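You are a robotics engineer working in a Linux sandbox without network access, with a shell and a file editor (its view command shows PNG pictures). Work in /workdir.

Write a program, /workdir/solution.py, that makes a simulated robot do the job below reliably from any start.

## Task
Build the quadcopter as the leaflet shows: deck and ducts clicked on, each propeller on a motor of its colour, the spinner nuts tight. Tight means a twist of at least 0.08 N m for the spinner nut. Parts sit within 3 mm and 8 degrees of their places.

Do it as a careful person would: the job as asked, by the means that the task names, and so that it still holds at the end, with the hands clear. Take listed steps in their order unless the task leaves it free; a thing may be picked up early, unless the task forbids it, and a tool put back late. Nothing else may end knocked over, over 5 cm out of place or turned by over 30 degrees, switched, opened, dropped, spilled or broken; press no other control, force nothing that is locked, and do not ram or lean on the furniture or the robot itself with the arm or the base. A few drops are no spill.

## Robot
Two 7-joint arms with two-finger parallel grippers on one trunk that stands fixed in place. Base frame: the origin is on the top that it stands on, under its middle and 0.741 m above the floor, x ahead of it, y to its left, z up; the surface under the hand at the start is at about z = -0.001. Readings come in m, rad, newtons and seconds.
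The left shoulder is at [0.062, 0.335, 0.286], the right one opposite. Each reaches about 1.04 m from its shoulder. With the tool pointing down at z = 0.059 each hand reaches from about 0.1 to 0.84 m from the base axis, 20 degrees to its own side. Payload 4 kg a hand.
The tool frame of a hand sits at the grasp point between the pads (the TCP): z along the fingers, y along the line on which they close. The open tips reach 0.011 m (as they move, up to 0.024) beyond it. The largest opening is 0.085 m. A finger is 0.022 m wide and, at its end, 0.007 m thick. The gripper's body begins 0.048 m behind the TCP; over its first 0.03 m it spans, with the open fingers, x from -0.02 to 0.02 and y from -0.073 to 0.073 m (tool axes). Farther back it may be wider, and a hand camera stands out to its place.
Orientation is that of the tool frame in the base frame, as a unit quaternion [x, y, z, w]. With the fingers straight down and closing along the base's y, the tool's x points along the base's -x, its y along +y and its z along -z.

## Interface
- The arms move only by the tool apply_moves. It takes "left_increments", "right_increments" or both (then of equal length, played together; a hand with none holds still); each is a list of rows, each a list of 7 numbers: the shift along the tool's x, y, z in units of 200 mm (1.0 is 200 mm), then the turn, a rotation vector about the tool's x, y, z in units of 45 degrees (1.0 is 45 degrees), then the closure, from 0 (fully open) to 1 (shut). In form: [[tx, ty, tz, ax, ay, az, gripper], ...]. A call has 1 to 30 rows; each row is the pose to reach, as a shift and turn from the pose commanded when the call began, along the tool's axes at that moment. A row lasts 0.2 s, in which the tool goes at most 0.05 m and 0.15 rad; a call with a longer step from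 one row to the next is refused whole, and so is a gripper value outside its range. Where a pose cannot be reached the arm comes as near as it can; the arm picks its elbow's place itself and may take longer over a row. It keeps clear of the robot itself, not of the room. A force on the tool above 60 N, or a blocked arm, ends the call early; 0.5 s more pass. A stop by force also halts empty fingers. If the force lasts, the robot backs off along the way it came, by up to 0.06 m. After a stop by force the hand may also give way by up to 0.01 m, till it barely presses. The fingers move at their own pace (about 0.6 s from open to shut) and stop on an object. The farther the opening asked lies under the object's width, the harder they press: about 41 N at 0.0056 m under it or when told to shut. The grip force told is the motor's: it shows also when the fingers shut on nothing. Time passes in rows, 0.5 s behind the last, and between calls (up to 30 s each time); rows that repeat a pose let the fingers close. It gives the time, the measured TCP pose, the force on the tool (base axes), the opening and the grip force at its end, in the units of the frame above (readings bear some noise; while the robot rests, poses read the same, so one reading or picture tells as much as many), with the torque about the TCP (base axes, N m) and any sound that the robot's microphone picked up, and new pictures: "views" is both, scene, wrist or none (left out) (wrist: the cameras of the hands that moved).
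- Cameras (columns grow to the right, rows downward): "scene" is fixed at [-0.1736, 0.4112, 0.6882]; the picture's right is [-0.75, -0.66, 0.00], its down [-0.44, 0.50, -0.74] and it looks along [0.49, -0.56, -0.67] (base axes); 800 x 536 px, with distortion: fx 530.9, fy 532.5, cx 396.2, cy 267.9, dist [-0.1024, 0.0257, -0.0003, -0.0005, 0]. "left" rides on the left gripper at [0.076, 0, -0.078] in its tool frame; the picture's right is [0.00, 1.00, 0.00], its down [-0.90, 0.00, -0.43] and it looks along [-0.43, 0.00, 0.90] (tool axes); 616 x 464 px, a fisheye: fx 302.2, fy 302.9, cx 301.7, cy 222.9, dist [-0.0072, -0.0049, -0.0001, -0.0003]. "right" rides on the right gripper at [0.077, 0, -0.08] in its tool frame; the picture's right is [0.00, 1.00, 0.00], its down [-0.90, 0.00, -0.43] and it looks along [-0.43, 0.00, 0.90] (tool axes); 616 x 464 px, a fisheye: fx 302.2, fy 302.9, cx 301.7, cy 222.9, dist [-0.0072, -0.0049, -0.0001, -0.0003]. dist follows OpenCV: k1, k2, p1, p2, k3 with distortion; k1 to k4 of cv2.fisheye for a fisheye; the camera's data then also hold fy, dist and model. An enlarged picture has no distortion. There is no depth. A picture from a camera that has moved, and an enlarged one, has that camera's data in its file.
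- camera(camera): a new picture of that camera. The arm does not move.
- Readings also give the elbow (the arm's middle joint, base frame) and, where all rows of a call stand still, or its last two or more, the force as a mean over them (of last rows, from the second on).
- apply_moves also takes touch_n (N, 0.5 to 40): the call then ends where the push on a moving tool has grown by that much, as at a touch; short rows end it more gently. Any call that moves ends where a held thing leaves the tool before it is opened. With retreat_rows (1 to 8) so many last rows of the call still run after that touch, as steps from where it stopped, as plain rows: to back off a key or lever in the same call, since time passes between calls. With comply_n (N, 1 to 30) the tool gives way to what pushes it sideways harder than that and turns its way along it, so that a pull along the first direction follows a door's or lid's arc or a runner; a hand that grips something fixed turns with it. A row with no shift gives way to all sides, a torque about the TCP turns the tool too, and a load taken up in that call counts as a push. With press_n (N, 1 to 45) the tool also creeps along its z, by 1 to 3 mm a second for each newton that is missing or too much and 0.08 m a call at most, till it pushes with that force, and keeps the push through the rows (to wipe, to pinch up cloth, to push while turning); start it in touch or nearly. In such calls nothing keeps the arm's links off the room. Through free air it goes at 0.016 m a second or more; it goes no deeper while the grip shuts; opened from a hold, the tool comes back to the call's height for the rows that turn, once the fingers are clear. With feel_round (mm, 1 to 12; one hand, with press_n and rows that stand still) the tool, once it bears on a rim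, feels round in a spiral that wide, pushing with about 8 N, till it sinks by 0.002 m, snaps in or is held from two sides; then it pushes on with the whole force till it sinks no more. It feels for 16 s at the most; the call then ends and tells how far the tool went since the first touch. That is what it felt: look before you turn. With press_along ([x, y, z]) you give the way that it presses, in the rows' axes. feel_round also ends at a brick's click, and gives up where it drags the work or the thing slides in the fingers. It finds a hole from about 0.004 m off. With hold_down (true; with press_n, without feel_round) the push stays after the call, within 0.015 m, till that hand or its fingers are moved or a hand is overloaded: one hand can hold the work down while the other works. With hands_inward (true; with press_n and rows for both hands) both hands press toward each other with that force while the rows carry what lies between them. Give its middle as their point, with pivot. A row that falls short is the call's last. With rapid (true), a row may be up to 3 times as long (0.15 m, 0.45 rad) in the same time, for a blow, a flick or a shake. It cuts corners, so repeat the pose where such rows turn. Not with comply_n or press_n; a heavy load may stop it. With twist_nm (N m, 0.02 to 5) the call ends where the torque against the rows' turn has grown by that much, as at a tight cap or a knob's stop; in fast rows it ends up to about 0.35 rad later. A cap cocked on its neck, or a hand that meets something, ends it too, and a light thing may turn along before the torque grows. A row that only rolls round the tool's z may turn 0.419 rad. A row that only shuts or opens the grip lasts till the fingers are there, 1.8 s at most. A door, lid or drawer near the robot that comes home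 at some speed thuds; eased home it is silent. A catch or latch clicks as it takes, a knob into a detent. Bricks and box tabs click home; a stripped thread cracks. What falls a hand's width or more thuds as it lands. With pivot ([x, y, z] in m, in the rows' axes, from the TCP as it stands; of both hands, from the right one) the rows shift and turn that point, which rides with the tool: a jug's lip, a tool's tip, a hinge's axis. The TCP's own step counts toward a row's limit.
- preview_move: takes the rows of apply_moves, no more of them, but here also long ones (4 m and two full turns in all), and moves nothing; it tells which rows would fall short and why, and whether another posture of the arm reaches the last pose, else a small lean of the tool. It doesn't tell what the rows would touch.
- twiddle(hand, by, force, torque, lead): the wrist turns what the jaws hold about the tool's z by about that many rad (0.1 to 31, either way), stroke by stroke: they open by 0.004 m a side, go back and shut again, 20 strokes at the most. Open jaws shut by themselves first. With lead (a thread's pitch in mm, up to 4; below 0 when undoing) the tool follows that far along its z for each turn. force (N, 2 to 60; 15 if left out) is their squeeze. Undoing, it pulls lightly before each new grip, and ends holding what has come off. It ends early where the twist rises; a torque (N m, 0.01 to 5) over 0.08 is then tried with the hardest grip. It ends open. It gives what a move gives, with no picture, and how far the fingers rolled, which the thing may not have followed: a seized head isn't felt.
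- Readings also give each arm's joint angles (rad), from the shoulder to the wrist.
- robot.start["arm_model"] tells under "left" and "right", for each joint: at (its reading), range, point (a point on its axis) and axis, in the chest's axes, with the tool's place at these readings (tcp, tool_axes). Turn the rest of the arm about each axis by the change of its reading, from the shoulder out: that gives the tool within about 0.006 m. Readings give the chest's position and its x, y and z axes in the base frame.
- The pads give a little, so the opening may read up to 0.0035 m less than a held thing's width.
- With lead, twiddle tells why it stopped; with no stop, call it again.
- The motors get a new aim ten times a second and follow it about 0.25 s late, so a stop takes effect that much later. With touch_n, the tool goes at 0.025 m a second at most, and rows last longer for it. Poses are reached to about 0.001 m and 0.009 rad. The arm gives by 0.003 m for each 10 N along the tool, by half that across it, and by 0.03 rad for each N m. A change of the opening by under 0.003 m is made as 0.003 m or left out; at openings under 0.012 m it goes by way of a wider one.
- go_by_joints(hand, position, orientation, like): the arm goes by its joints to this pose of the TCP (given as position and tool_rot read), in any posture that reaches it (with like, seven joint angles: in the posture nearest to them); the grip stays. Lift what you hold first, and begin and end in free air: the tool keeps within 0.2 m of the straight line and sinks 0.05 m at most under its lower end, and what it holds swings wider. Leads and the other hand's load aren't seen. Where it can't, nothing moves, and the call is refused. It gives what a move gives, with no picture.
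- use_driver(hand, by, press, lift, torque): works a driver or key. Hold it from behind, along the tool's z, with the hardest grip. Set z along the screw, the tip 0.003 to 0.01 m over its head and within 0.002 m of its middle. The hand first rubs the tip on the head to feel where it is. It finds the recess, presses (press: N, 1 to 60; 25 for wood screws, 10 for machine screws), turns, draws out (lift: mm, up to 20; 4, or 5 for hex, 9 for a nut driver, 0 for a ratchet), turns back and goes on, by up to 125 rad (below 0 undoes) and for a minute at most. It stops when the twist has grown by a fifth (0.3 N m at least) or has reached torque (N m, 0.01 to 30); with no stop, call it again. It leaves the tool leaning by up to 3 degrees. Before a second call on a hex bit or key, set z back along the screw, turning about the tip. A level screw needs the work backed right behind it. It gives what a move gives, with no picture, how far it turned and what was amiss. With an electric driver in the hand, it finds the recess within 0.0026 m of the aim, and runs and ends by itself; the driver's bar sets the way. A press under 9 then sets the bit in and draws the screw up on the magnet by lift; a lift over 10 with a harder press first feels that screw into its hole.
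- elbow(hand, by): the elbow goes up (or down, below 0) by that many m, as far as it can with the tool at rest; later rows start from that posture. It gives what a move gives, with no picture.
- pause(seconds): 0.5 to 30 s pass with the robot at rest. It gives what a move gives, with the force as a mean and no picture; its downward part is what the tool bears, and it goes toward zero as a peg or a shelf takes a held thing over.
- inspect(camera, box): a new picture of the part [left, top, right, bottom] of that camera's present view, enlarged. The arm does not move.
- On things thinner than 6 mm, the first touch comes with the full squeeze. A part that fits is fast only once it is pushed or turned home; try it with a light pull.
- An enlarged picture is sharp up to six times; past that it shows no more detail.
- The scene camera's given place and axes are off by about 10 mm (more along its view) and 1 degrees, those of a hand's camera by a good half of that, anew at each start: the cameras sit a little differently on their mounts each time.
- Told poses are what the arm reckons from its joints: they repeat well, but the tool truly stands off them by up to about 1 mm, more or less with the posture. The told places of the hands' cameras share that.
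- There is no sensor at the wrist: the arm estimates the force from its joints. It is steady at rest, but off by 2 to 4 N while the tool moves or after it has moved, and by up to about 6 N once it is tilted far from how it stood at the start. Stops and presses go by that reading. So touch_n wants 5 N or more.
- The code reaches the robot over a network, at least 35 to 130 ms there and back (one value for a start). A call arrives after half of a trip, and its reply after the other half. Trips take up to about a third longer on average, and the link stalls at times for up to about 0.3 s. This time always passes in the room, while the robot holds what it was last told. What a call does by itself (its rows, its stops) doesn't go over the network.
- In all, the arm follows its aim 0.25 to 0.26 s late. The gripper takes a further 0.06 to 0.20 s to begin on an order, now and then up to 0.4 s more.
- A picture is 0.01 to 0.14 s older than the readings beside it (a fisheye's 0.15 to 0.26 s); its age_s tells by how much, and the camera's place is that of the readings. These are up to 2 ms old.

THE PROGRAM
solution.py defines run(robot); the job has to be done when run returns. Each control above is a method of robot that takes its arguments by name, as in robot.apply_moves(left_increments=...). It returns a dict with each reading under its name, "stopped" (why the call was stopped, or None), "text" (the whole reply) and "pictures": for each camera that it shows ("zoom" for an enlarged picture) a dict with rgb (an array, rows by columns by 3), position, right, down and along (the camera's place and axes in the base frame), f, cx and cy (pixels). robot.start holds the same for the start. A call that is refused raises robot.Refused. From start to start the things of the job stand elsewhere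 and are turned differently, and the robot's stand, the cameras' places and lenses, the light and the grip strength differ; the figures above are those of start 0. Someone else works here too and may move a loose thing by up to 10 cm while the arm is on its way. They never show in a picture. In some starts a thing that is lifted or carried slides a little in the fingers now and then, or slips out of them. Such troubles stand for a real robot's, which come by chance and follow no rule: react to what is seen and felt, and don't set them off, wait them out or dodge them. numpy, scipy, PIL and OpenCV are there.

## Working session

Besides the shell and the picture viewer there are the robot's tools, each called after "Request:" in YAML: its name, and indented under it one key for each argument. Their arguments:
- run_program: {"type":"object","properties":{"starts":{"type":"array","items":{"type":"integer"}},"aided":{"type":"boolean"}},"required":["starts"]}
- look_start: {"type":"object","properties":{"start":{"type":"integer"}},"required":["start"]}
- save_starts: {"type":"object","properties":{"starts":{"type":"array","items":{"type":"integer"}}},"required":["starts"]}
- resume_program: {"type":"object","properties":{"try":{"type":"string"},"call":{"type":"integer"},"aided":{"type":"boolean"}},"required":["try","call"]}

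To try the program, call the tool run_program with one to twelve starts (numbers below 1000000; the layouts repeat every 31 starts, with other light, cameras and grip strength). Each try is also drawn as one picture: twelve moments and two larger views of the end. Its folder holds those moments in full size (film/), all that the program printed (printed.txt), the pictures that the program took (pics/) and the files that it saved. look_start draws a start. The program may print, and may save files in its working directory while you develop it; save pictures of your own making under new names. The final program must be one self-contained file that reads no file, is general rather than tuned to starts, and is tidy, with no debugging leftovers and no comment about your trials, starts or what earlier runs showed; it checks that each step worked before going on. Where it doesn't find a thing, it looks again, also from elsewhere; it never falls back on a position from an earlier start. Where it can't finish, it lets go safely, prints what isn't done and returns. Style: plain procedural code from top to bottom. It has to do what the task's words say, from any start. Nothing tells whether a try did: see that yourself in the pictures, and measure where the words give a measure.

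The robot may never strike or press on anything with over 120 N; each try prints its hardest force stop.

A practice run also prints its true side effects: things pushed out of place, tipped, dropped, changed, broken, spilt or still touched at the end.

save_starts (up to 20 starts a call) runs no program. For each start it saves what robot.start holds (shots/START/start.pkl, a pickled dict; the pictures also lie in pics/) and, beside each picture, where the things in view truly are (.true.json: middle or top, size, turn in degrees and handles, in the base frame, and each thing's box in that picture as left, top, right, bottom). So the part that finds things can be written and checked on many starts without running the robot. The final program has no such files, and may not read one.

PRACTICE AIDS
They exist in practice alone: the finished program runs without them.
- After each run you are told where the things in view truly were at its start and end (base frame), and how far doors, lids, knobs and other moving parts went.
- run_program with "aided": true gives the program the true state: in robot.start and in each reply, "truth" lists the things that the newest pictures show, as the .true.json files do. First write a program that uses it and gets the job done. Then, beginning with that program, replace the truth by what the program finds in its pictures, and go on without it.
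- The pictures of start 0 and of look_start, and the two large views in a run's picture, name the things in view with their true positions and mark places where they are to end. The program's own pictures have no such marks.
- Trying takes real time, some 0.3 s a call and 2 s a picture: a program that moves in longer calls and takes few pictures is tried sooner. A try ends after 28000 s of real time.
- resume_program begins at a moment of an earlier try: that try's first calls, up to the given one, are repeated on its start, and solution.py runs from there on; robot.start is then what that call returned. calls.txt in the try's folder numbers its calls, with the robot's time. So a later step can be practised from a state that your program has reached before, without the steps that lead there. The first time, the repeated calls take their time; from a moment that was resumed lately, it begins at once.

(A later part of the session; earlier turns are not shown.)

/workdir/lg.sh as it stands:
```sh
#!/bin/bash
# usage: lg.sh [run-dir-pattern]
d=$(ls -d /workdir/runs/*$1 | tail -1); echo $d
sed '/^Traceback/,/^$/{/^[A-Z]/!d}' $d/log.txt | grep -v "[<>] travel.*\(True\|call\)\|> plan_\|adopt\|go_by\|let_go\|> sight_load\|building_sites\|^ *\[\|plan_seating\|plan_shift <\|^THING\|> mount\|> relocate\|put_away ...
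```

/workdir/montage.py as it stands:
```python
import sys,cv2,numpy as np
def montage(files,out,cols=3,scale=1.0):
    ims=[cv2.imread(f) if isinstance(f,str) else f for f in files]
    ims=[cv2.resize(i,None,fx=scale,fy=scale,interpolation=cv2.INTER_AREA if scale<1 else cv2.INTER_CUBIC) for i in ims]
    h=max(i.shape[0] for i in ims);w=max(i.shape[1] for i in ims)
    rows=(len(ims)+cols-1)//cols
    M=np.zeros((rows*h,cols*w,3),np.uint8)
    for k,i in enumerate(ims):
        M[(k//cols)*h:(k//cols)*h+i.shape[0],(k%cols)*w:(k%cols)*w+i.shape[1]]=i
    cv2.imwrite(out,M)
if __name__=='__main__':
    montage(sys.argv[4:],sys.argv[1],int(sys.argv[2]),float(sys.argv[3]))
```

View /workdir/tmp/m1.png

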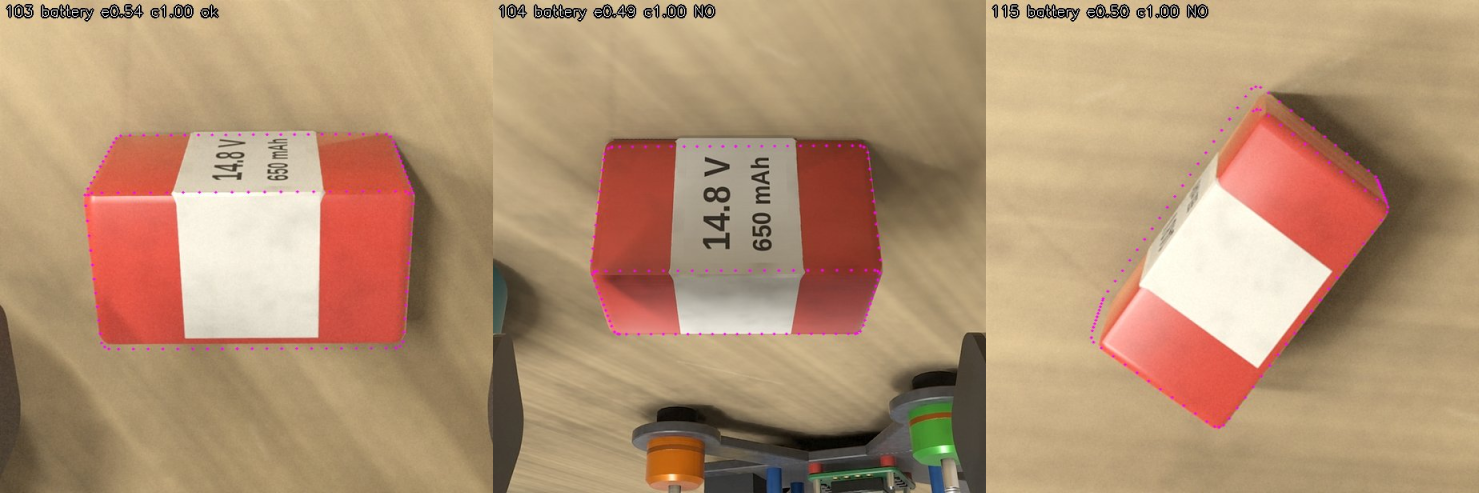

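```bash
cd /workdir && cat src/b_shapes.py; cat getview.py; cat ed.py
```

```text
# ---------------------------------------------------------------- solid models

def new_model():
    return {"solids": [], "edges": [], "limbs": [], "patches": [], "label": None, "mirror": False}


def outline(sx, sy, corner, pitch):
    """Points round a rectangle with rounded corners, and their outward normals."""
    points, normals = [], []
    core = np.array([sx / 2 - corner, sy / 2 - corner, 0])
    arc = max(3, round(corner * PI / 2 / pitch)) if corner > 1.3 else 0
    for k in range(4):
        normal = np.round([np.cos(k * PI / 2), np.sin(k * PI / 2), 0])
        along = np.cross(Z, normal)
        count = int(2 * abs(core @ along) / pitch + 0.3)
        for t in (np.arange(count) + 0.5) / max(count, 1) * 2 - 1:
            points.append(core * (normal + t * along) + corner * normal)
            normals.append(normal)
        for a in (k + (np.arange(arc) + 0.5) / max(arc, 1)) * PI / 2:
            normals.append(np.array([np.cos(a), np.sin(a), 0]))
            points.append(core * (normal + along) + corner * normals[-1])
    return np.array(points), np.array(normals)


def add_edge(model, at, point, side_a, side_b, fillet=0.0):
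    """One sample of the edge between two faces with the normals side_a and side_b."""
    core = apply(at, point - fillet * (side_a + side_b))
    model["edges"].append(np.r_[core, at[:3, :3] @ side_a, at[:3, :3] @ side_b, fillet])


def add_loop(model, at, sx, sy, corner, z, up=1, out=1, fillet=0.0, pitch=2.5):
    for point, normal in zip(*outline(sx, sy, corner, pitch)):
        add_edge(model, at, point + z * Z, up * Z, out * normal, fillet)


def add_hole(model, at, diameter, depth):
    for z, up in ((0, -1), (depth, 1)):
        add_loop(model, at, diameter, diameter, diameter / 2, z, up, -1)


def add_limb(model, at, centre, radius, slope=0.0):
    """A ring of a smooth surface: it adds to the outline wherever the view grazes it."""
    for side in (-1, 1):
        model["limbs"].append(np.r_[apply(at, centre), at[:3, 2], radius, slope, side])


def add_solid(model, at, sx, sy, corner, z0, z1, wall=1e3):
    model["solids"].append((inverse(at), sx / 2 - corner, sy / 2 - corner, corner, z0, z1, wall))


def add_patch(model, at, point, normal, colour):
    model["patches"].append(np.r_[apply(at, point), at[:3, :3] @ normal, COLOURS.index(colour)])


def add_prism(model, at, sx, sy, corner, z0, z1, colour=None, wall=1e3, fillet=0.0, pitch=2.5):
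    """An upright prism with rounded corners; with a wall it is hollow."""
    add_solid(model, at, sx, sy, corner, z0 + 0.6 * fillet, z1 - 0.6 * fillet, wall)
    for z, up in ((z0, -1), (z1, 1)):
        add_loop(model, at, sx, sy, corner, z, up, 1, fillet, pitch)
        if wall < sx:
            add_loop(model, at, sx - 2 * wall, sy - 2 * wall, max(corner - wall, 0), z, up, -1, 0, pitch)
    count = int((z1 - z0 - 2 * fillet) / min(pitch, 2.5) + 0.3)
    levels = z0 + fillet + (np.arange(count) + 0.5) / max(count, 1) * (z1 - z0 - 2 * fillet)
    for i, j in itertools.product((-1, 1), repeat=2) if sx > 2 * corner else [(0, 0)]:
        for z in levels:
            add_limb(model, at, [i * (sx / 2 - corner), j * (sy / 2 - corner), z], corner)
    if colour:
        for point, normal in zip(*outline(sx, sy, corner, 2 * pitch)):
            add_patch(model, at, point + (z0 + z1) / 2 * Z, normal, colour)
            add_patch(model, at, point + z1 * Z - min(wall / 2, 1.5, sx / 8) * normal, Z, colour)
            if wall < sx:
                add_patch(model, at, point + (z0 + z1) / 2 * Z - wall * normal, -normal, colour)


def add_round(model, at, diameter, z0, z1, colour=None, **more):
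    add_prism(model, at, diameter, diameter, diameter / 2, z0, z1, colour, **more)


def finished(model):
    for key, width in (("edges", 10), ("limbs", 9), ("patches", 7)):
        model[key] = np.array(model[key]).reshape(-1, width)
    return model


def hidden(points, eye, bodies):
    """Which points are covered, seen from the eye, by the bodies (pairs of model and pose)."""
    covered = np.zeros(len(points), bool)
    steps = np.linspace(0, 1, 9)
    for model, pose in bodies:
        local = apply(inverse(pose), np.vstack([points, eye]))
        for at, hx, hy, corner, z0, z1, wall in model["solids"]:
            p = apply(at, local)
            p, ray = p[:-1], p[-1] - p[:-1]
            ends = (np.array([[z0], [z1]]) - p[:, 2]) / (ray[:, 2] + 1e-9)
            t0, t1 = np.clip(ends.min(0), 0, 1), np.clip(ends.max(0), 0, 1)
            t = t0[:, None] + (t1 - t0)[:, None] * steps
            dx = np.abs(p[:, :1] + t * ray[:, :1]) - hx
            dy = np.abs(p[:, 1:2] + t * ray[:, 1:2]) - hy
            depth = corner - np.hypot(np.maximum(dx, 0), np.maximum(dy, 0)) - np.minimum(np.maximum(dx, dy), 0)
            covered |= (t1 > t0) & (depth.max(1) > 0) & (depth.min(1) < wall)
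    return covered


def all_contours(model, eye):
    """Every contour sample in the model's axes: place, normal across the view, way out, and if it faces the eye."""
    edges, limbs = model["edges"], model["limbs"]
    core, a, b, fillet = edges[:, :3], edges[:, 3:6], edges[:, 6:9], edges[:, 9:]
    ray = unit(eye - core)
    facing_a, facing_b = (a * ray).sum(1), (b * ray).sum(1)
    normal = unit(np.cross(np.cross(a, b), ray))
    normal *= np.where((normal * (a + b)).sum(1) < 0, -1, 1)[:, None]
    crease = (facing_a > 0) & (facing_b > 0)
    out = np.where(crease[:, None], unit(a + b), normal)
    facing = (np.maximum(facing_a, facing_b) > 0) & ~(crease & (np.minimum(facing_a, facing_b) < 0.1))
    centre, axis, radius, slope, side = limbs[:, :3], limbs[:, 3:6], limbs[:, 6:7], limbs[:, 7:8], limbs[:, 8:]
    height = ((eye - centre) * axis).sum(1, keepdims=True)
    across = eye - centre - height * axis
    cos = (radius - slope * height) / (np.linalg.norm(across, axis=1, keepdims=True) + 1e-9)
    sin = side * np.sqrt(np.clip(1 - cos ** 2, 0, 1))
    radial = cos * unit(across) + sin * np.cross(axis, unit(across))
    limb_normal = unit(radial + slope * axis)
    return (np.vstack([core + fillet * out, centre + radius * radial]), np.vstack([normal, limb_normal]),
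            np.vstack([out, limb_normal]), np.r_[facing, np.abs(cos[:, 0]) < 0.9])


def contours(model, pose, view, others=()):
    """The contour samples that a view can see, and their normals, in the base frame."""
    eye = view["pose"][:3, 3]
    points, normals, out, facing = all_contours(model, apply(inverse(pose), eye))
    probes = apply(pose, (points + 0.25 * out)[facing])
    points, normals = apply(pose, points[facing]), normals[facing] @ pose[:3, :3].T
    seen = in_picture(view, project(view, points), 6)
    seen &= ~hidden(probes + 0.5 * unit(eye - probes), eye, [(model, pose), *others, *view["bodies"]])
    return points[seen], normals[seen]

exec(open('/workdir/off.py').read())
import re,os
_T={}
def thumbs(d):
    if d not in _T:
        c=f'{d}/thumbs.pkl'
        if not os.path.exists(c):
            fs=sorted(glob.glob(d+'/pics/*_zoom.png')); pickle.dump((fs,np.array([cv2.resize(255*(cv2.imread(f,cv2.IMREAD_REDUCED_COLOR_4)/255.)**.7,(24,24),interpolation=cv2.INTER_AREA)[2:].ravel() for f in fs],np.float32)),open(c,'wb'))
        _T[d]=pickle.load(open(c,'rb'))
    return _T[d]
def load_world(d):
    world.clear(); world.update(pickle.load(open(d+'/world.pkl','rb'))); world['falls']=[]; world['dice']=np.random.default_rng(0); world['fixtures'][0]=(stand_model(),HERE)
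def views_of(d,n):
    fs,T=thumbs(d); t=cv2.resize(cv2.imread(f'{d}/f{n:03d}.jpg'),(24,24),interpolation=cv2.INTER_AREA)[2:].ravel(); f=fs[np.abs(T-t).mean(1).argmin()]
    j=json.load(open(f[:-3]+'json')); j['rgb']=cv2.imread(f)[:,:,::-1].copy(); told=told_pose(j)
    return [{**j,'hand':h,'told':told,'pose':told@e,'tool':told@inverse(a['mount']),'cast':a['cast'],'bodies':[]} for h,a in world['arms'].items() for e in (a['error'],HERE)]
def sub(f, *pairs):
    p='/workdir/src/'+f+'.py' if '/' not in f else '/workdir/'+f; s=open(p).read()
    for a,b in zip(pairs[::2],pairs[1::2]):
        assert s.count(a)==1,(f,s.count(a),a)
        s=s.replace(a,b)
    open(p,'w').write(s)
def fn(f, name, text):
    import re
    p='/workdir/src/'+f+'.py'; s=open(p).read()
    a=s.index('def '+name+'('); m=re.search(r'\n\n\n(?=\S)',s[a:]); b=a+m.start() if m else len(s.rstrip('\n'))
    s=s[:a]+text.strip('\n')+s[b:] if text else s[:a].rstrip('\n')+s[b:]
    open(p,'w').write(s)
```

```bash
cd /workdir && python3 montage.py tmp/m1.png 4 0.6 runs/033_start46/f099.jpg runs/033_start46/f113.jpg runs/033_start46/f121.jpg runs/033_start46/f123.jpg
```

```text
(no output)
```

View /workdir/tmp/m1.png

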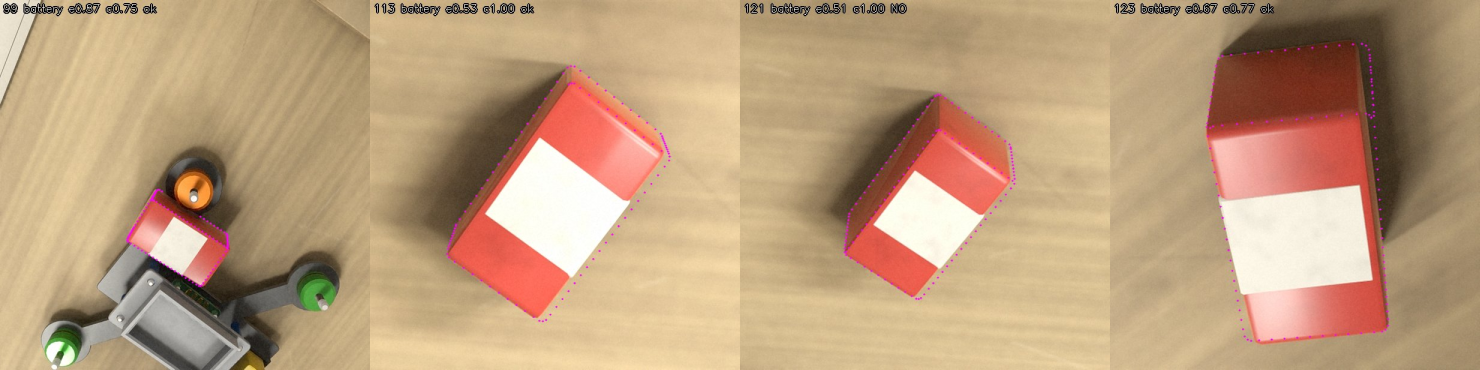

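```bash
cd /workdir && bash lg.sh 033_start39 | awk '/STAGED DROP board/{p=1} /GIVEN UP board/{p=0} p' | grep -v "SWING\|  *#" | grep -i "board\|ADVANCE\|set_down\|lift" | cut -c1-230 | head -70
```

```text
 STAGED DROP board [449.28 -59.96 78.21] yaw -109.4 tilt 2.9 frame [386.49 8.64 -3.31] yaw -75.0 tilt 0.0
==== ADVANCE ['camera', 'board'] call 120
 > look_round <board lost [449.28 -59.96 78.21] yaw -109.4 tilt 2.9> [call 120 t 229.7]
 fit 60 board e0.87 c1.00 ok [ 413.39 -128.71 9.66] yaw -167.7 tilt 178.8 moved [-0.11 1.64 4.69]
 recognise right board [ 414.63 -132.06 3.73] True 6.0s
 > lift right [call 133 t 253.9]
 < lift True (2.2s)
==== ADVANCE ['board', 'camera'] call 139
> make_room [{'kind': 'board', 'pose': array([[ -0.98, -0.21, -0. , 413.39],
 > lift right [call 156 t 298.9]
 < lift True (2.9s)
 > set_down right [ 190. -100. -2.98] yaw 149.6 tilt 0.0 [call 157 t 302.0]
 < set_down True (25.6s)
==== ADVANCE ['camera', 'board'] call 170
 > lift right [call 181 t 353.1]
 < lift True (2.4s)
 > set_down right [250. -10. -2.98] yaw -51.5 tilt 0.0 [call 182 t 356.3]
 < set_down True (20.2s)
==== ADVANCE ['camera', 'board'] call 194
==== ADVANCE ['board', 'camera'] call 202
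 > take_hold <board loose [ 413.39 -128.71 9.66] yaw -167.7 tilt 178.8> <plan right w38 o54.0 cost 2.75 hold [ 0. -0. -18.11] yaw 90.0 tilt 0.0 target [235. 155. 11.12] yaw 132.3 tilt 180.0> [call 206 t 405.5]
 fit 76 board e0.78 c1.00 ok [ 414.98 -128.17 10.52] yaw -167.1 tilt 180.0 moved [ 0.39 -0.66 -0.31]
 fit 77 board e0.83 c0.99 ok [ 414.98 -128.13 10.75] yaw -167.1 tilt 180.0 moved [ 0. 0.03 -0.08]
 > lift right [call 214 t 435.2]
 < lift True (2.0s)
 > set_down right [235. 155. 11.12] yaw 132.3 tilt 180.0 [call 215 t 438.4]
 fit 78 board e0.75 c1.00 ok [234.64 154.23 46.51] yaw 132.4 tilt 179.4 moved [-0.18 -0.26 -0.02]
 fit 79 board e0.78 c0.69 ok [235.52 155.03 10.56] yaw 132.6 tilt 180.0 moved [ 0.52 0.03 -0.27]
 < set_down True (13.6s)
==== ADVANCE ['board', 'camera'] call 225
 > take_hold <board loose [235.52 155.03 10.56] yaw 132.6 tilt 180.0> <plan left w38 o54.0 cost 12.89 hold [ 0. 11.3 -10.65] yaw 90.0 tilt 50.0 target [ 209.51 -155.86 25.63] yaw -47.4 tilt 61.0> [call 225 t 456.0]
 fit 80 board e0.83 c0.47 ok [233.42 154.41 11.29] yaw 132.3 tilt 180.0 moved [ 2.7 2.99 -0.11]
 fit 81 board e0.84 c0.50 ok [233.79 154.18 11.45] yaw 132.2 tilt 180.0 moved [ 0.37 -0.23 0.06]
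 > lift left [call 235 t 474.2]
 < lift True (2.2s)
 > set_down left [ 209.51 -155.86 25.63] yaw -47.4 tilt 61.0 [call 236 t 477.4]
 fit 82 board e0.82 c0.83 ok [ 208.9 -155.72 61.79] yaw -47.3 tilt 61.3 moved [-0.09 -0.04 0.21]
 fit 83 board e0.21 c0.75 NO [ 205.35 -161.29 25.77] yaw -37.3 tilt 59.4 moved [ 0.22 -0.15 -0.15]
 fit 84 board e0.34 c0.80 NO [ 176.06 -189.66 -2.67] yaw 129.5 tilt 0.0 moved [ 0.26 -0.63 0.03]
 recognise left board [ 205. -160. 29.31] False 1.3s
 < set_down False (21.4s)
==== ADVANCE ['camera', 'board'] call 249
 > look_round <board lost [ 209.51 -155.86 25.92] yaw -47.4 tilt 61.0> [call 249 t 500.4]
 fit 85 board e0.25 c0.72 NO [ 182.1 -184.99 -2.7 ] yaw 129.8 tilt 0.0 moved [ 0.2 -0.1 0.01]
 recognise left board [ 183.53 -183.27 4.3 ] False 1.0s
 fit 86 board e0.05 c0.00 NO [ 206.95 -158.68 25.78] yaw -63.4 tilt 61.1 moved [ 0.05 -0.17 -0.13]
 fit 87 board e0.31 c0.73 NO [ 185.86 -182.24 -2.69] yaw 129.6 tilt 0.0 moved [ 0.98 -0.1 0.01]
 recognise left board [ 184.88 -185.4 4.3 ] False 0.8s
 fit 88 board e0.02 c0.02 NO [ 207.23 -158.57 26. ] yaw -31.1 tilt 60.6 moved [ 0.29 -0.22 0.08]
 fit 89 board e0.33 c0.70 NO [ 183.74 -180.23 -2.72] yaw 39.8 tilt 0.0 moved [-0.1 -0.99 -0.02]
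 recognise left board [ 183.84 -182.49 4.3 ] False 0.4s
 fit 90 board e0.03 c0.04 NO [ 206.46 -158.45 26.1 ] yaw -64.0 tilt 60.5 moved [-0.44 0.07 0.19]
 fit 91 board e0.28 c0.69 NO [ 183.27 -181.98 -2.69] yaw 129.7 tilt 0.0 moved [-0.49 0.52 0.01]
 recognise left board [ 183.76 -182.5 4.3 ] False 0.6s
 fit 92 board e0.61 c0.86 ok [ 171.86 -186.93 -2.63] yaw 130.1 tilt 0.0 moved [0.64 0.2 0.07]
 recognise left board [ 179.34 -185.51 4.3 ] True 0.7s
 fit 93 board e0.29 c0.58 NO [ 184.62 -179.45 -2.7 ] yaw 129.8 tilt 0.0 moved [-0.3 0.28 -0. ]
 recognise left board [ 184.92 -181.35 4.3 ] False 1.2s
 fit 94 board e0.33 c0.67 NO [ 185.82 -185.28 -2.68] yaw 39.8 tilt 0.0 moved [-0.09 0.26 0.02]
 recognise left board [ 185.91 -183.92 4.3 ] False 1.0s
 fit 95 board e0.62 c0.87 ok [ 187.6 -192.09 -2.63] yaw 129.8 tilt 0.0 moved [-0.91 -0.2 0.07]
 recognise left board [ 186.88 -187.01 4.3 ] True 1.2s
 fit 96 board e0.28 c0.59 NO [ 183.51 -179.27 -2.7 ] yaw 39.9 tilt 0.0 moved [0.55 0.63 0. ]
 recognise left board [ 184.58 -181.53 4.3 ] False 1.1s
 fit 97 board e0.22 c0.14 NO [536. 200.5 -2.7] yaw 6.7 tilt 0.0 moved [ 0.3 -0.58 0. ]
 recognise left board [534.07 215.71 4.3 ] False 0.4s
 fit 98 board e0.27 c0.11 NO [ 93.83 364.33 -2.69] yaw 178.9 tilt 0.0 moved [1.11 0.39 0.01]
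 recognise left board [105.72 368.81 4.3 ] False 0.6s
 fit 99 board e0.13 c0.11 NO [518.96 213.51 -2.7 ] yaw 54.2 tilt 0.0 moved [-0.12 0.58 0. ]
 recognise left board [532.08 219.43 4.3 ] False 0.6s
```

```bash
cd /workdir && bash lg.sh 033_start32 | awk '/STAGED DROP duct/{p=1} /ADVANCE \[.orange/{p=0} p' | grep -v "SWING" | grep -v "frame e" | cut -c1-200 | head -130
```

```text
 STAGED DROP duct [ 296.1 -151.6 87.4] yaw 51.1 tilt 0.2 frame [ 308.99 -173.22 -2.46] yaw -102.9 tilt 0.1
 < insert False (5.4s)
< mount False (26.6s)
==== ADVANCE ['duct', 'duct', 'duct', 'duct'] call 601
> find_lost [call 601 t 1266.2]
 > look_round <duct lost [ 296.1 -151.6 87.3] yaw 51.1 tilt 0.2> [call 601 t 1266.2]
 > look_at [ 296.05 -151.6 -2.89] 230 -0.5759695670454732 [call 601 t 1266.2]
 fit 173 duct e0.16 c0.40 NO [ 296.56 -147.9 87.32] yaw 60.3 tilt 2.0 moved [0.46 0.09 0.01]
 fit 174 duct e0.89 c1.00 ok [ 315.59 -135.05 36.09] yaw 157.7 tilt 55.6 moved [ 3.67 -3.19 2.26]
 recognise left duct [ 296.05 -151.6 17.11] {'askew': True} True 24.0s
 > sweep 1.6693189047249315 False [call 606 t 1274.2]
 > take_hold <duct loose [ 315.59 -135.05 36.09] yaw 157.7 tilt 55.6> <plan left w4 o20.0 cost 4.19 hold [-39.12 10.48 30.65] yaw 75.0 tilt 180.0 target [-68. 50. 12.] yaw -90.0 tilt 0.0> [call 606 t 
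 fit 175 duct e0.62 c0.63 ok [ 315.71 -133.6 33. ] yaw 157.8 tilt 55.7 moved [-1.08 -0.95 -3.09]
 fit 176 duct e0.60 c0.65 ok [ 315.94 -133.45 33.26] yaw 158.2 tilt 55.6 moved [0.23 0.15 0.25]
 #616 {'touch_n': 7} pos [ 357.7 -129.2 62.1] F [4.4, 1.7, -2.1] open 0.0201 0.1 []
 < take_hold True (30.1s)
 > lift left [call 617 t 1325.7]
 < lift True (3.0s)
 > insert left [-68. 50. 12.] yaw -90.0 tilt 0.0 [call 618 t 1328.9]
 fit 177 duct e0.62 c0.53 ok [ 373.15 -117.13 73.07] yaw 168.6 tilt 0.4 moved [-0.4 -2.43 3.42]
 < sight_load True held [-0.72 41.23 31.39] yaw 73.6 tilt 179.7 (4.3s)
 fit 178 frame+ e0.87 c0.94 ok [ 309.39 -173.43 -3.16] yaw -102.7 tilt 0.1 moved [ 0.4 -0.2 -0.04]
 fit 179 duct e0.64 c0.47 ok [ 372.83 -118.04 28.9 ] yaw 165.6 tilt 0.3 moved [ 0.03 -0.14 0.11]
 < sight_load True held [-0.61 41.13 31.28] yaw 75.5 tilt 179.7 (5.1s)
 fit 180 frame+ e0.88 c0.97 ok [ 309.01 -173.31 -3.14] yaw -102.7 tilt 0.1 moved [-0.38 0.11 -0.03]
 #629 {'touch_n': 12} pos [ 409. -137.2 41.6] F [0.5, -0.1, 3.7] open 0.0049 41.4 []
 fit 181 frame+ e0.88 c0.95 ok [ 309.31 -173.32 -3.07] yaw -102.7 tilt 0.1 moved [ 0.3 -0.01 0.04]
 fit 182 duct e0.64 c0.40 ok [ 372.92 -118.04 10.47] yaw 168.0 tilt 0.2 moved [0.03 0.02 0.2 ]
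 < sight_load True held [-0.64 41.12 31.07] yaw 74.6 tilt 179.7 (3.6s)
 < insert True (38.6s)
 fit 183 frame+ e0.88 c0.91 ok [ 309.02 -173.49 -3.07] yaw -102.7 tilt 0.1 moved [-0.29 -0.16 0.04]
 fit 184 duct e0.62 c0.44 ok [ 372.81 -118.2 10.16] yaw 168.0 tilt 0.1 moved [ 0.08 -0.12 1.39]
 SEAT duct 1.3962386271887293 [-0.11 0.1 1.39] yaw 0.6 tilt 0.2
 > press_home duct [-68. 50. 12.] yaw -90.0 tilt 0.0 [call 635 t 1357.4]
 fit 185 frame+ e0.86 c0.89 ok [ 309.13 -173.49 -2.69] yaw -102.7 tilt 0.2 moved [ 0.11 -0.01 0.42]
 #641 {'touch_n': 7} pos [ 373.4 -118.4 36.7] F [-1.1, 0.1, 4.0] open 0.0361 0.6 []
 #642 {'press_n': 18} pos [ 374.8 -119.2 35.8] F [-1.4, 3.3, 17.2] open 0.035 5.2 ['heard: snap']
 #643 {} pos [ 371.2 -116.6 36.7] F [0.8, -1.2, -1.8] open 0.0365 0.1 STOP ['stopped in row 3 (left hand): the held thing left the tool
 < press_home left (10.5s)
 fit 186 frame+ e0.87 c0.89 ok [ 309.24 -173.48 -3.13] yaw -102.7 tilt 0.1 moved [ 0.11 0.01 -0.01]
 fit 187 duct e0.62 c0.41 ok [ 372.9 -117.9 8.81] yaw 167.3 tilt 0.0 moved [-0.12 0.26 0.08]
 SEAT duct 0.300934175608186 [ 0.18 -0.23 0.08] yaw 0.0 tilt 0.1
 < make_fast True (19.3s)
< mount True (91.0s)
==== ADVANCE ['duct', 'duct', 'duct'] call 647
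 > take_hold <duct loose [515.76 102.28 -2.67] yaw 33.6 tilt 0.0> <plan left w4 o20.0 cost 0.18 hold [28.64 28.64 30.65] yaw -45.0 tilt 180.0 target [-68. -50. 12.] yaw 90.0 tilt 0.0> [call 647 t 1372
 fit 188 duct e0.83 c0.91 ok [515.72 102.3 -3.05] yaw 34.0 tilt 0.0 moved [-0.03 0.02 0.06]
 fit 189 duct e0.81 c0.82 ok [515.07 102.33 -3.08] yaw 34.0 tilt 0.1 moved [-0.65 0.03 0.03]
 #656 {'touch_n': 7} pos [522.8 142.1 27.1] F [0.7, -0.3, -0.1] open 0.0205 0.1 []
 < take_hold True (9.7s)
 > lift left [call 657 t 1389.3]
 < lift True (2.4s)
 > insert left [-68. -50. 12.] yaw 90.0 tilt 0.0 [call 658 t 1392.5]
 fit 190 duct e0.79 c0.83 ok [274.71 -96.7 72.86] yaw -13.1 tilt 0.1 moved [-0.44 -0.4 -0.11]
 < sight_load True held [ 0.03 41.08 30.31] yaw -44.8 tilt 179.7 (1.4s)
 #663 pause {'seconds': 0.5} pos [ 400. -249.9 580. ] F [0.3, -0.3, 0.0] open 0.03 0.1 []
 fit 191 frame+ e0.85 c0.78 ok [ 309.51 -173.33 -3.11] yaw -102.8 tilt 0.1 moved [0.27 0.15 0. ]
 fit 192 duct e0.79 c0.79 ok [275.41 -95.79 29.25] yaw -13.1 tilt 0.2 moved [-0.03 0.01 -0.03]
 < sight_load True held [ 0.01 41.1 30.35] yaw -44.8 tilt 179.7 (0.9s)
 fit 193 frame+ e0.85 c0.77 ok [ 309.41 -173.05 -2.71] yaw -102.8 tilt 0.0 moved [-0.1 0.28 0.4 ]
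 #669 {'touch_n': 12} pos [310.6 -73.4 40.5] F [0.1, -0.4, 3.3] open 0.0049 42.5 []
 fit 194 frame+ e0.80 c0.73 ok [ 309.63 -173.2 -2.8 ] yaw -102.9 tilt 0.1 moved [ 0.22 -0.15 0.31]
 fit 195 duct e0.80 c0.82 ok [276.06 -96.03 10.62] yaw -12.7 tilt 0.4 moved [0.05 0.01 0.12]
 < sight_load True held [ 0.03 41.05 30.23] yaw -44.7 tilt 179.7 (1.2s)
 < insert True (19.0s)
 fit 196 frame+ e0.85 c0.80 ok [ 309.53 -173.34 -3.01] yaw -102.9 tilt 0.1 moved [-0.1 -0.14 0.1 ]
 fit 197 duct e0.85 c0.87 ok [275.75 -95.87 10.29] yaw -12.5 tilt 0.1 moved [-0.22 0.04 1.24]
 SEAT duct 1.2613620169833533 [-0.22 -0.01 1.24] yaw 0.4 tilt 0.1
 > press_home duct [-68. -50. 12.] yaw 90.0 tilt 0.0 [call 675 t 1410.7]
 fit 198 frame+ e0.80 c0.82 ok [ 309.87 -173.06 -2.69] yaw -102.9 tilt 0.1 moved [0.34 0.28 0.42]
 #681 {'touch_n': 7} pos [276.7 -96. 37. ] F [0.9, -0.5, -0.5] open 0.0361 0.4 STOP ["stopped in row 7 (left hand): touch
 #682 {'press_n': 18} pos [277. -96.2 35.9] F [-1.5, 4.5, 17.7] open 0.0338 4.4 ['heard: snap']
 < press_home left (11.4s)
 fit 199 frame+ e0.80 c0.81 ok [ 309.58 -173.13 -3.03] yaw -102.9 tilt 0.1 moved [-0.29 -0.07 0.08]
 fit 200 duct e0.85 c0.85 ok [275.68 -95.93 8.91] yaw -12.5 tilt 0.1 moved [-0.34 -0.26 0.01]
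 SEAT duct 0.4249572871755067 [-0.27 -0.33 0.01] yaw 0.4 tilt 0.0
 < make_fast True (19.2s)
< mount True (50.3s)
==== ADVANCE ['duct', 'duct'] call 687
 > take_hold <duct loose [148.97 -6.35 -2.75] yaw 52.1 tilt 0.0> <plan left w4 o20.0 cost 1.23 hold [ 10.48 -39.12 30.65] yaw -165.0 tilt 180.0 target [68. 50. 12.] yaw 0.0 tilt 0.0> [call 687 t 1427.
 fit 201 duct e0.78 c0.82 ok [148.76 -5.64 -3.01] yaw 52.3 tilt 0.0 moved [-0.21 0.71 0.1 ]
 fit 202 duct e0.78 c0.75 ok [148.47 -5.8 -2.97] yaw 52.3 tilt 0.0 moved [-0.28 -0.16 0.14]
 #695 {'touch_n': 7} pos [186.1 -21.5 27.6] F [1.8, -1.3, 0.0] open 0.0201 0.0 []
 < take_hold True (15.2s)
 > lift left [call 696 t 1447.9]
 < lift True (2.6s)
 > insert left [68. 50. 12.] yaw 0.0 tilt 0.0 [call 697 t 1451.1]
 fit 203 duct e0.78 c0.95 ok [ 343.96 -251.25 73.27] yaw -103.5 tilt 0.4 moved [ 0.67 -0.53 0.32]
 < sight_load True held [-0.62 41.15 30.64] yaw -164.6 tilt 179.8 (0.8s)
 fit 204 frame+ e0.86 c0.73 ok [ 309.25 -173.21 -2.72] yaw -102.9 tilt 0.2 moved [-0.33 -0.08 0.39]
 fit 205 duct e0.80 c0.96 ok [ 342.76 -250.17 30.59] yaw -103.1 tilt 0.4 moved [-0.02 0.07 0.04]
 < sight_load True held [-0.55 41.13 30.6 ] yaw -164.5 tilt 179.9 (0.9s)
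 fit 206 frame+ e0.83 c0.72 ok [ 309.22 -173.12 -2.52] yaw -102.8 tilt 0.1 moved [-0.03 0.09 0.59]
 #706 {'touch_n': 12} pos [ 302.4 -252.4 40.8] F [0.4, -0.7, 1.8] open 0.0046 42.0 []
 fit 207 frame+ e0.81 c0.80 ok [ 309.35 -172.98 -2.65] yaw -102.7 tilt 0.1 moved [0.13 0.14 0.47]
 fit 208 duct e0.83 c0.94 ok [ 343.57 -250.85 10.76] yaw -102.6 tilt 0.4 moved [-0.08 0.12 0.1 ]
 < sight_load True held [-0.43 41.06 30.49] yaw -164.5 tilt 179.9 (1.6s)
 < insert True (26.4s)
 fit 209 frame+ e0.83 c0.74 ok [ 309.35 -173.17 -2.97] yaw -102.7 tilt 0.1 moved [ 0. -0.19 0.14]
 fit 210 duct e0.85 c0.93 ok [ 343.52 -250.68 10.36] yaw -102.4 tilt 0.2 moved [ 0.37 -0.19 1.13]
 SEAT duct 1.2057665336693875 [0.11 0.4 1.13] yaw 0.3 tilt 0.1
 > press_home duct [68. 50. 12.] yaw 0.0 tilt 0.0 [call 712 t 1476.3]
 fit 211 frame+ e0.85 c0.77 ok [ 309.51 -172.97 -3.23] yaw -102.6 tilt 0.2 moved [ 0.16 0.21 -0.12]
 #718 {'touch_n': 7} pos [ 343.4 -250.4 37.1] F [0.2, -1.2, 0.1] open 0.0361 0.6 STOP ["stopped in row 7 (left hand): touch
 #719 {'press_n': 18} pos [ 344.7 -251.1 35.7] F [-2.0, 6.7, 18.4] open 0.0338 3.5 ['heard: snap']
 < press_home left (12.2s)
 fit 212 frame+ e0.85 c0.79 ok [ 309.53 -173.15 -3.19] yaw -102.7 tilt 0.2 moved [ 0.02 -0.18 -0.07]
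 fit 213 duct e0.87 c0.98 ok [ 343.28 -250.8 9.08] yaw -102.5 tilt 0.2 moved [-0.04 -0.35 -0.04]
 SEAT duct 0.35250181563276894 [ 0.35 0.04 -0.04] yaw 0.2 tilt 0.2
 < make_fast True (21.2s)
< mount True (65.3s)
==== ADVANCE ['duct'] call 724
 > take_hold <duct loose [175.51 173.19 -2.89] yaw 43.9 tilt 0.0> <plan right w4 o20.0 cost 0.79 hold [-28.64 28.64 30.65] yaw 45.0 tilt 180.0 target [340. 65. -2.89] yaw 13.9 tilt 0.0> [call 724 t 14
 fit 214 duct e0.81 c0.94 ok [175.43 173.95 -2.67] yaw 43.7 tilt 0.1 moved [-0.07 0.76 0.01]
 fit 215 duct e0.78 c0.93 ok [175.39 173.96 -2.29] yaw 43.7 tilt 0.1 moved [-0.04 0.01 0.39]
 #734 {'touch_n': 7} pos [134.9 175.1 28.5] F [0.3, -0.1, 0.6] open 0.0201 0.0 []
 < take_hold True (14.2s)
 > lift right [call 735 t 1523.8]
 < lift True (2.5s)
 > set_down right [340. 65. -2.89] yaw 13.9 tilt 0.0 [call 736 t 1527.1]
 fit 216 duct e0.78 c0.95 ok [341.01 64.45 32.94] yaw 13.7 tilt 0.3 moved [ 0.68 -0.39 -0.08]
 < sight_load True held [-0.09 41.28 30.97] yaw 45.3 tilt 179.7 (0.7s)
 #741 {'touch_n': 8} pos [304.6 86.3 34.5] F [-0.8, -0.3, 0.2] open 0.0049 42.2 []
 #742 {'touch_n': 7} pos [304.7 86.5 28.5] F [-0.3, -0.1, -0.6] open 0.0049 41.9 []
 fit 217 duct e0.81 c0.99 ok [340.25 65.27 -2.59] yaw 14.3 tilt 0.1 moved [0.25 0.27 0.09]
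 < set_down True (12.1s)
< relocate True (28.8s)
==== ADVANCE ['duct'] call 745
 > take_hold <duct loose [340.25 65.27 -2.59] yaw 14.3 tilt 0.1> <plan left w4 o20.0 cost 1.21 hold [28.64 28.64 30.65] yaw -45.0 tilt 180.0 target [ 68. -50. 12.] yaw 180.0 tilt 0.0> [call 745 t 1540
 fit 218 duct e0.80 c0.89 ok [340.36 65.5 -2.97] yaw 14.5 tilt 0.0 moved [0.11 0.23 0.14]
```

```bash
cd /workdir && python3 montage.py tmp/m1.png 4 0.6 runs/033_start39/f082.jpg runs/033_start39/f084.jpg runs/033_start39/f092.jpg runs/033_start32/f187.jpg; grep -h -A12 "> set_down.*tilt 61" runs/033_*/log.txt runs/032_*/log.txt | grep "set_down\|recognise\|fit" | cut -c1-150
```

```text
  > set_down right [429.69  28.89  25.72] yaw 177.1 tilt 61.0 [call 223 t 452.5]
      fit 85 board e0.81 c1.00 ok [429.76  28.77  61.92] yaw 176.8 tilt 61.5 moved [ 0.19 -0.2  -0.41]
  > set_down right [429.26  28.92  25.72] yaw 83.0 tilt 61.0 [call 251 t 519.2]
      fit 90 board e0.82 c1.00 ok [429.02  31.65  58.39] yaw 82.1 tilt 56.8 moved [-0.1  -0.15  0.31]
    fit 91 board e0.25 c0.17 NO [422.56  29.6   26.  ] yaw 79.0 tilt 60.9 moved [-0.35  0.62  0.06]
    fit 92 board e0.71 c0.01 NO [423.9   46.82  11.19] yaw -58.9 tilt 179.9 moved [-0.58 -0.29 -0.23]
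  > set_down right [241.12  80.13  25.72] yaw -178.8 tilt 61.0 [call 301 t 625.4]
      fit 101 board e0.79 c1.00 ok [240.75  80.29  62.02] yaw -178.9 tilt 61.4 moved [-0.07  0.33  0.01]
    fit 102 board e0.00 c0.00 NO [237.58  75.66  26.03] yaw 172.0 tilt 62.4 moved [0.13 0.19 0.09]
    fit 103 board e0.22 c0.25 NO [237.05  81.44  -2.68] yaw 91.8 tilt 0.0 moved [ 0.08  0.08 -0.01]
    recognise right board [235.    80.    29.34]  False 2.7s
  > set_down right [425.48   9.13  44.13] yaw -132.4 tilt 61.0 [call 413 t 854.2]
      fit 129 deck e0.84 c0.00 ok [426.21   9.1   79.87] yaw -132.7 tilt 60.6 moved [ 0.29 -0.02 -0.36]
    fit 130 deck e0.34 c0.00 NO [416.77   5.84  44.65] yaw -124.9 tilt 62.4 moved [ 0.32 -0.08  0.3 ]
    fit 131 deck e0.86 c0.65 ok [ 1580.58 -1001.78    16.07] yaw -133.8 tilt 168.8 moved [-3.94 -5.58  2.61]
    recognise right deck [430.     5.    47.75]  True 4.4s
  > set_down right [430.01 163.88  19.66] yaw 90.1 tilt 61.0 [call 177 t 369.6]
      fit 70 board e0.60 c0.62 ok [430.9  161.62  54.48] yaw 92.1 tilt 61.0 moved [ 0.02 -0.01  0.13]
    fit 71 board e0.19 c0.23 NO [433.27 154.66  19.61] yaw 89.8 tilt 62.0 moved [-0.34 -0.82  0.03]
    fit 72 board e0.88 c0.65 ok [444.97 161.01  -7.89] yaw 179.4 tilt 1.5 moved [ 0.67  0.46 -1.79]
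    recognise right board [430.   170.    22.97]  True 5.1s
  > set_down left [ 106.1  -130.57   41.37] yaw 84.6 tilt 61.0 [call 395 t 851.3]
      fit 120 deck e0.86 c1.00 ok [ 106.63 -130.03   78.23] yaw 84.5 tilt 61.4 moved [ 0.03 -0.29  0.68]
    fit 121 deck e0.07 c0.00 NO [ 103.93 -132.89   42.13] yaw 96.4 tilt 62.4 moved [0.23 0.27 0.26]
    fit 122 deck e0.19 c0.62 NO [  86.42 -128.06   -5.18] yaw 85.2 tilt 0.0 moved [-0.56  3.06 -0.02]
  > set_down left [ 209.51 -155.86   25.63] yaw -47.4 tilt 61.0 [call 236 t 477.4]
      fit 82 board e0.82 c0.83 ok [ 208.9  -155.72   61.79] yaw -47.3 tilt 61.3 moved [-0.09 -0.04  0.21]
    fit 83 board e0.21 c0.75 NO [ 205.35 -161.29   25.77] yaw -37.3 tilt 59.4 moved [ 0.22 -0.15 -0.15]
```

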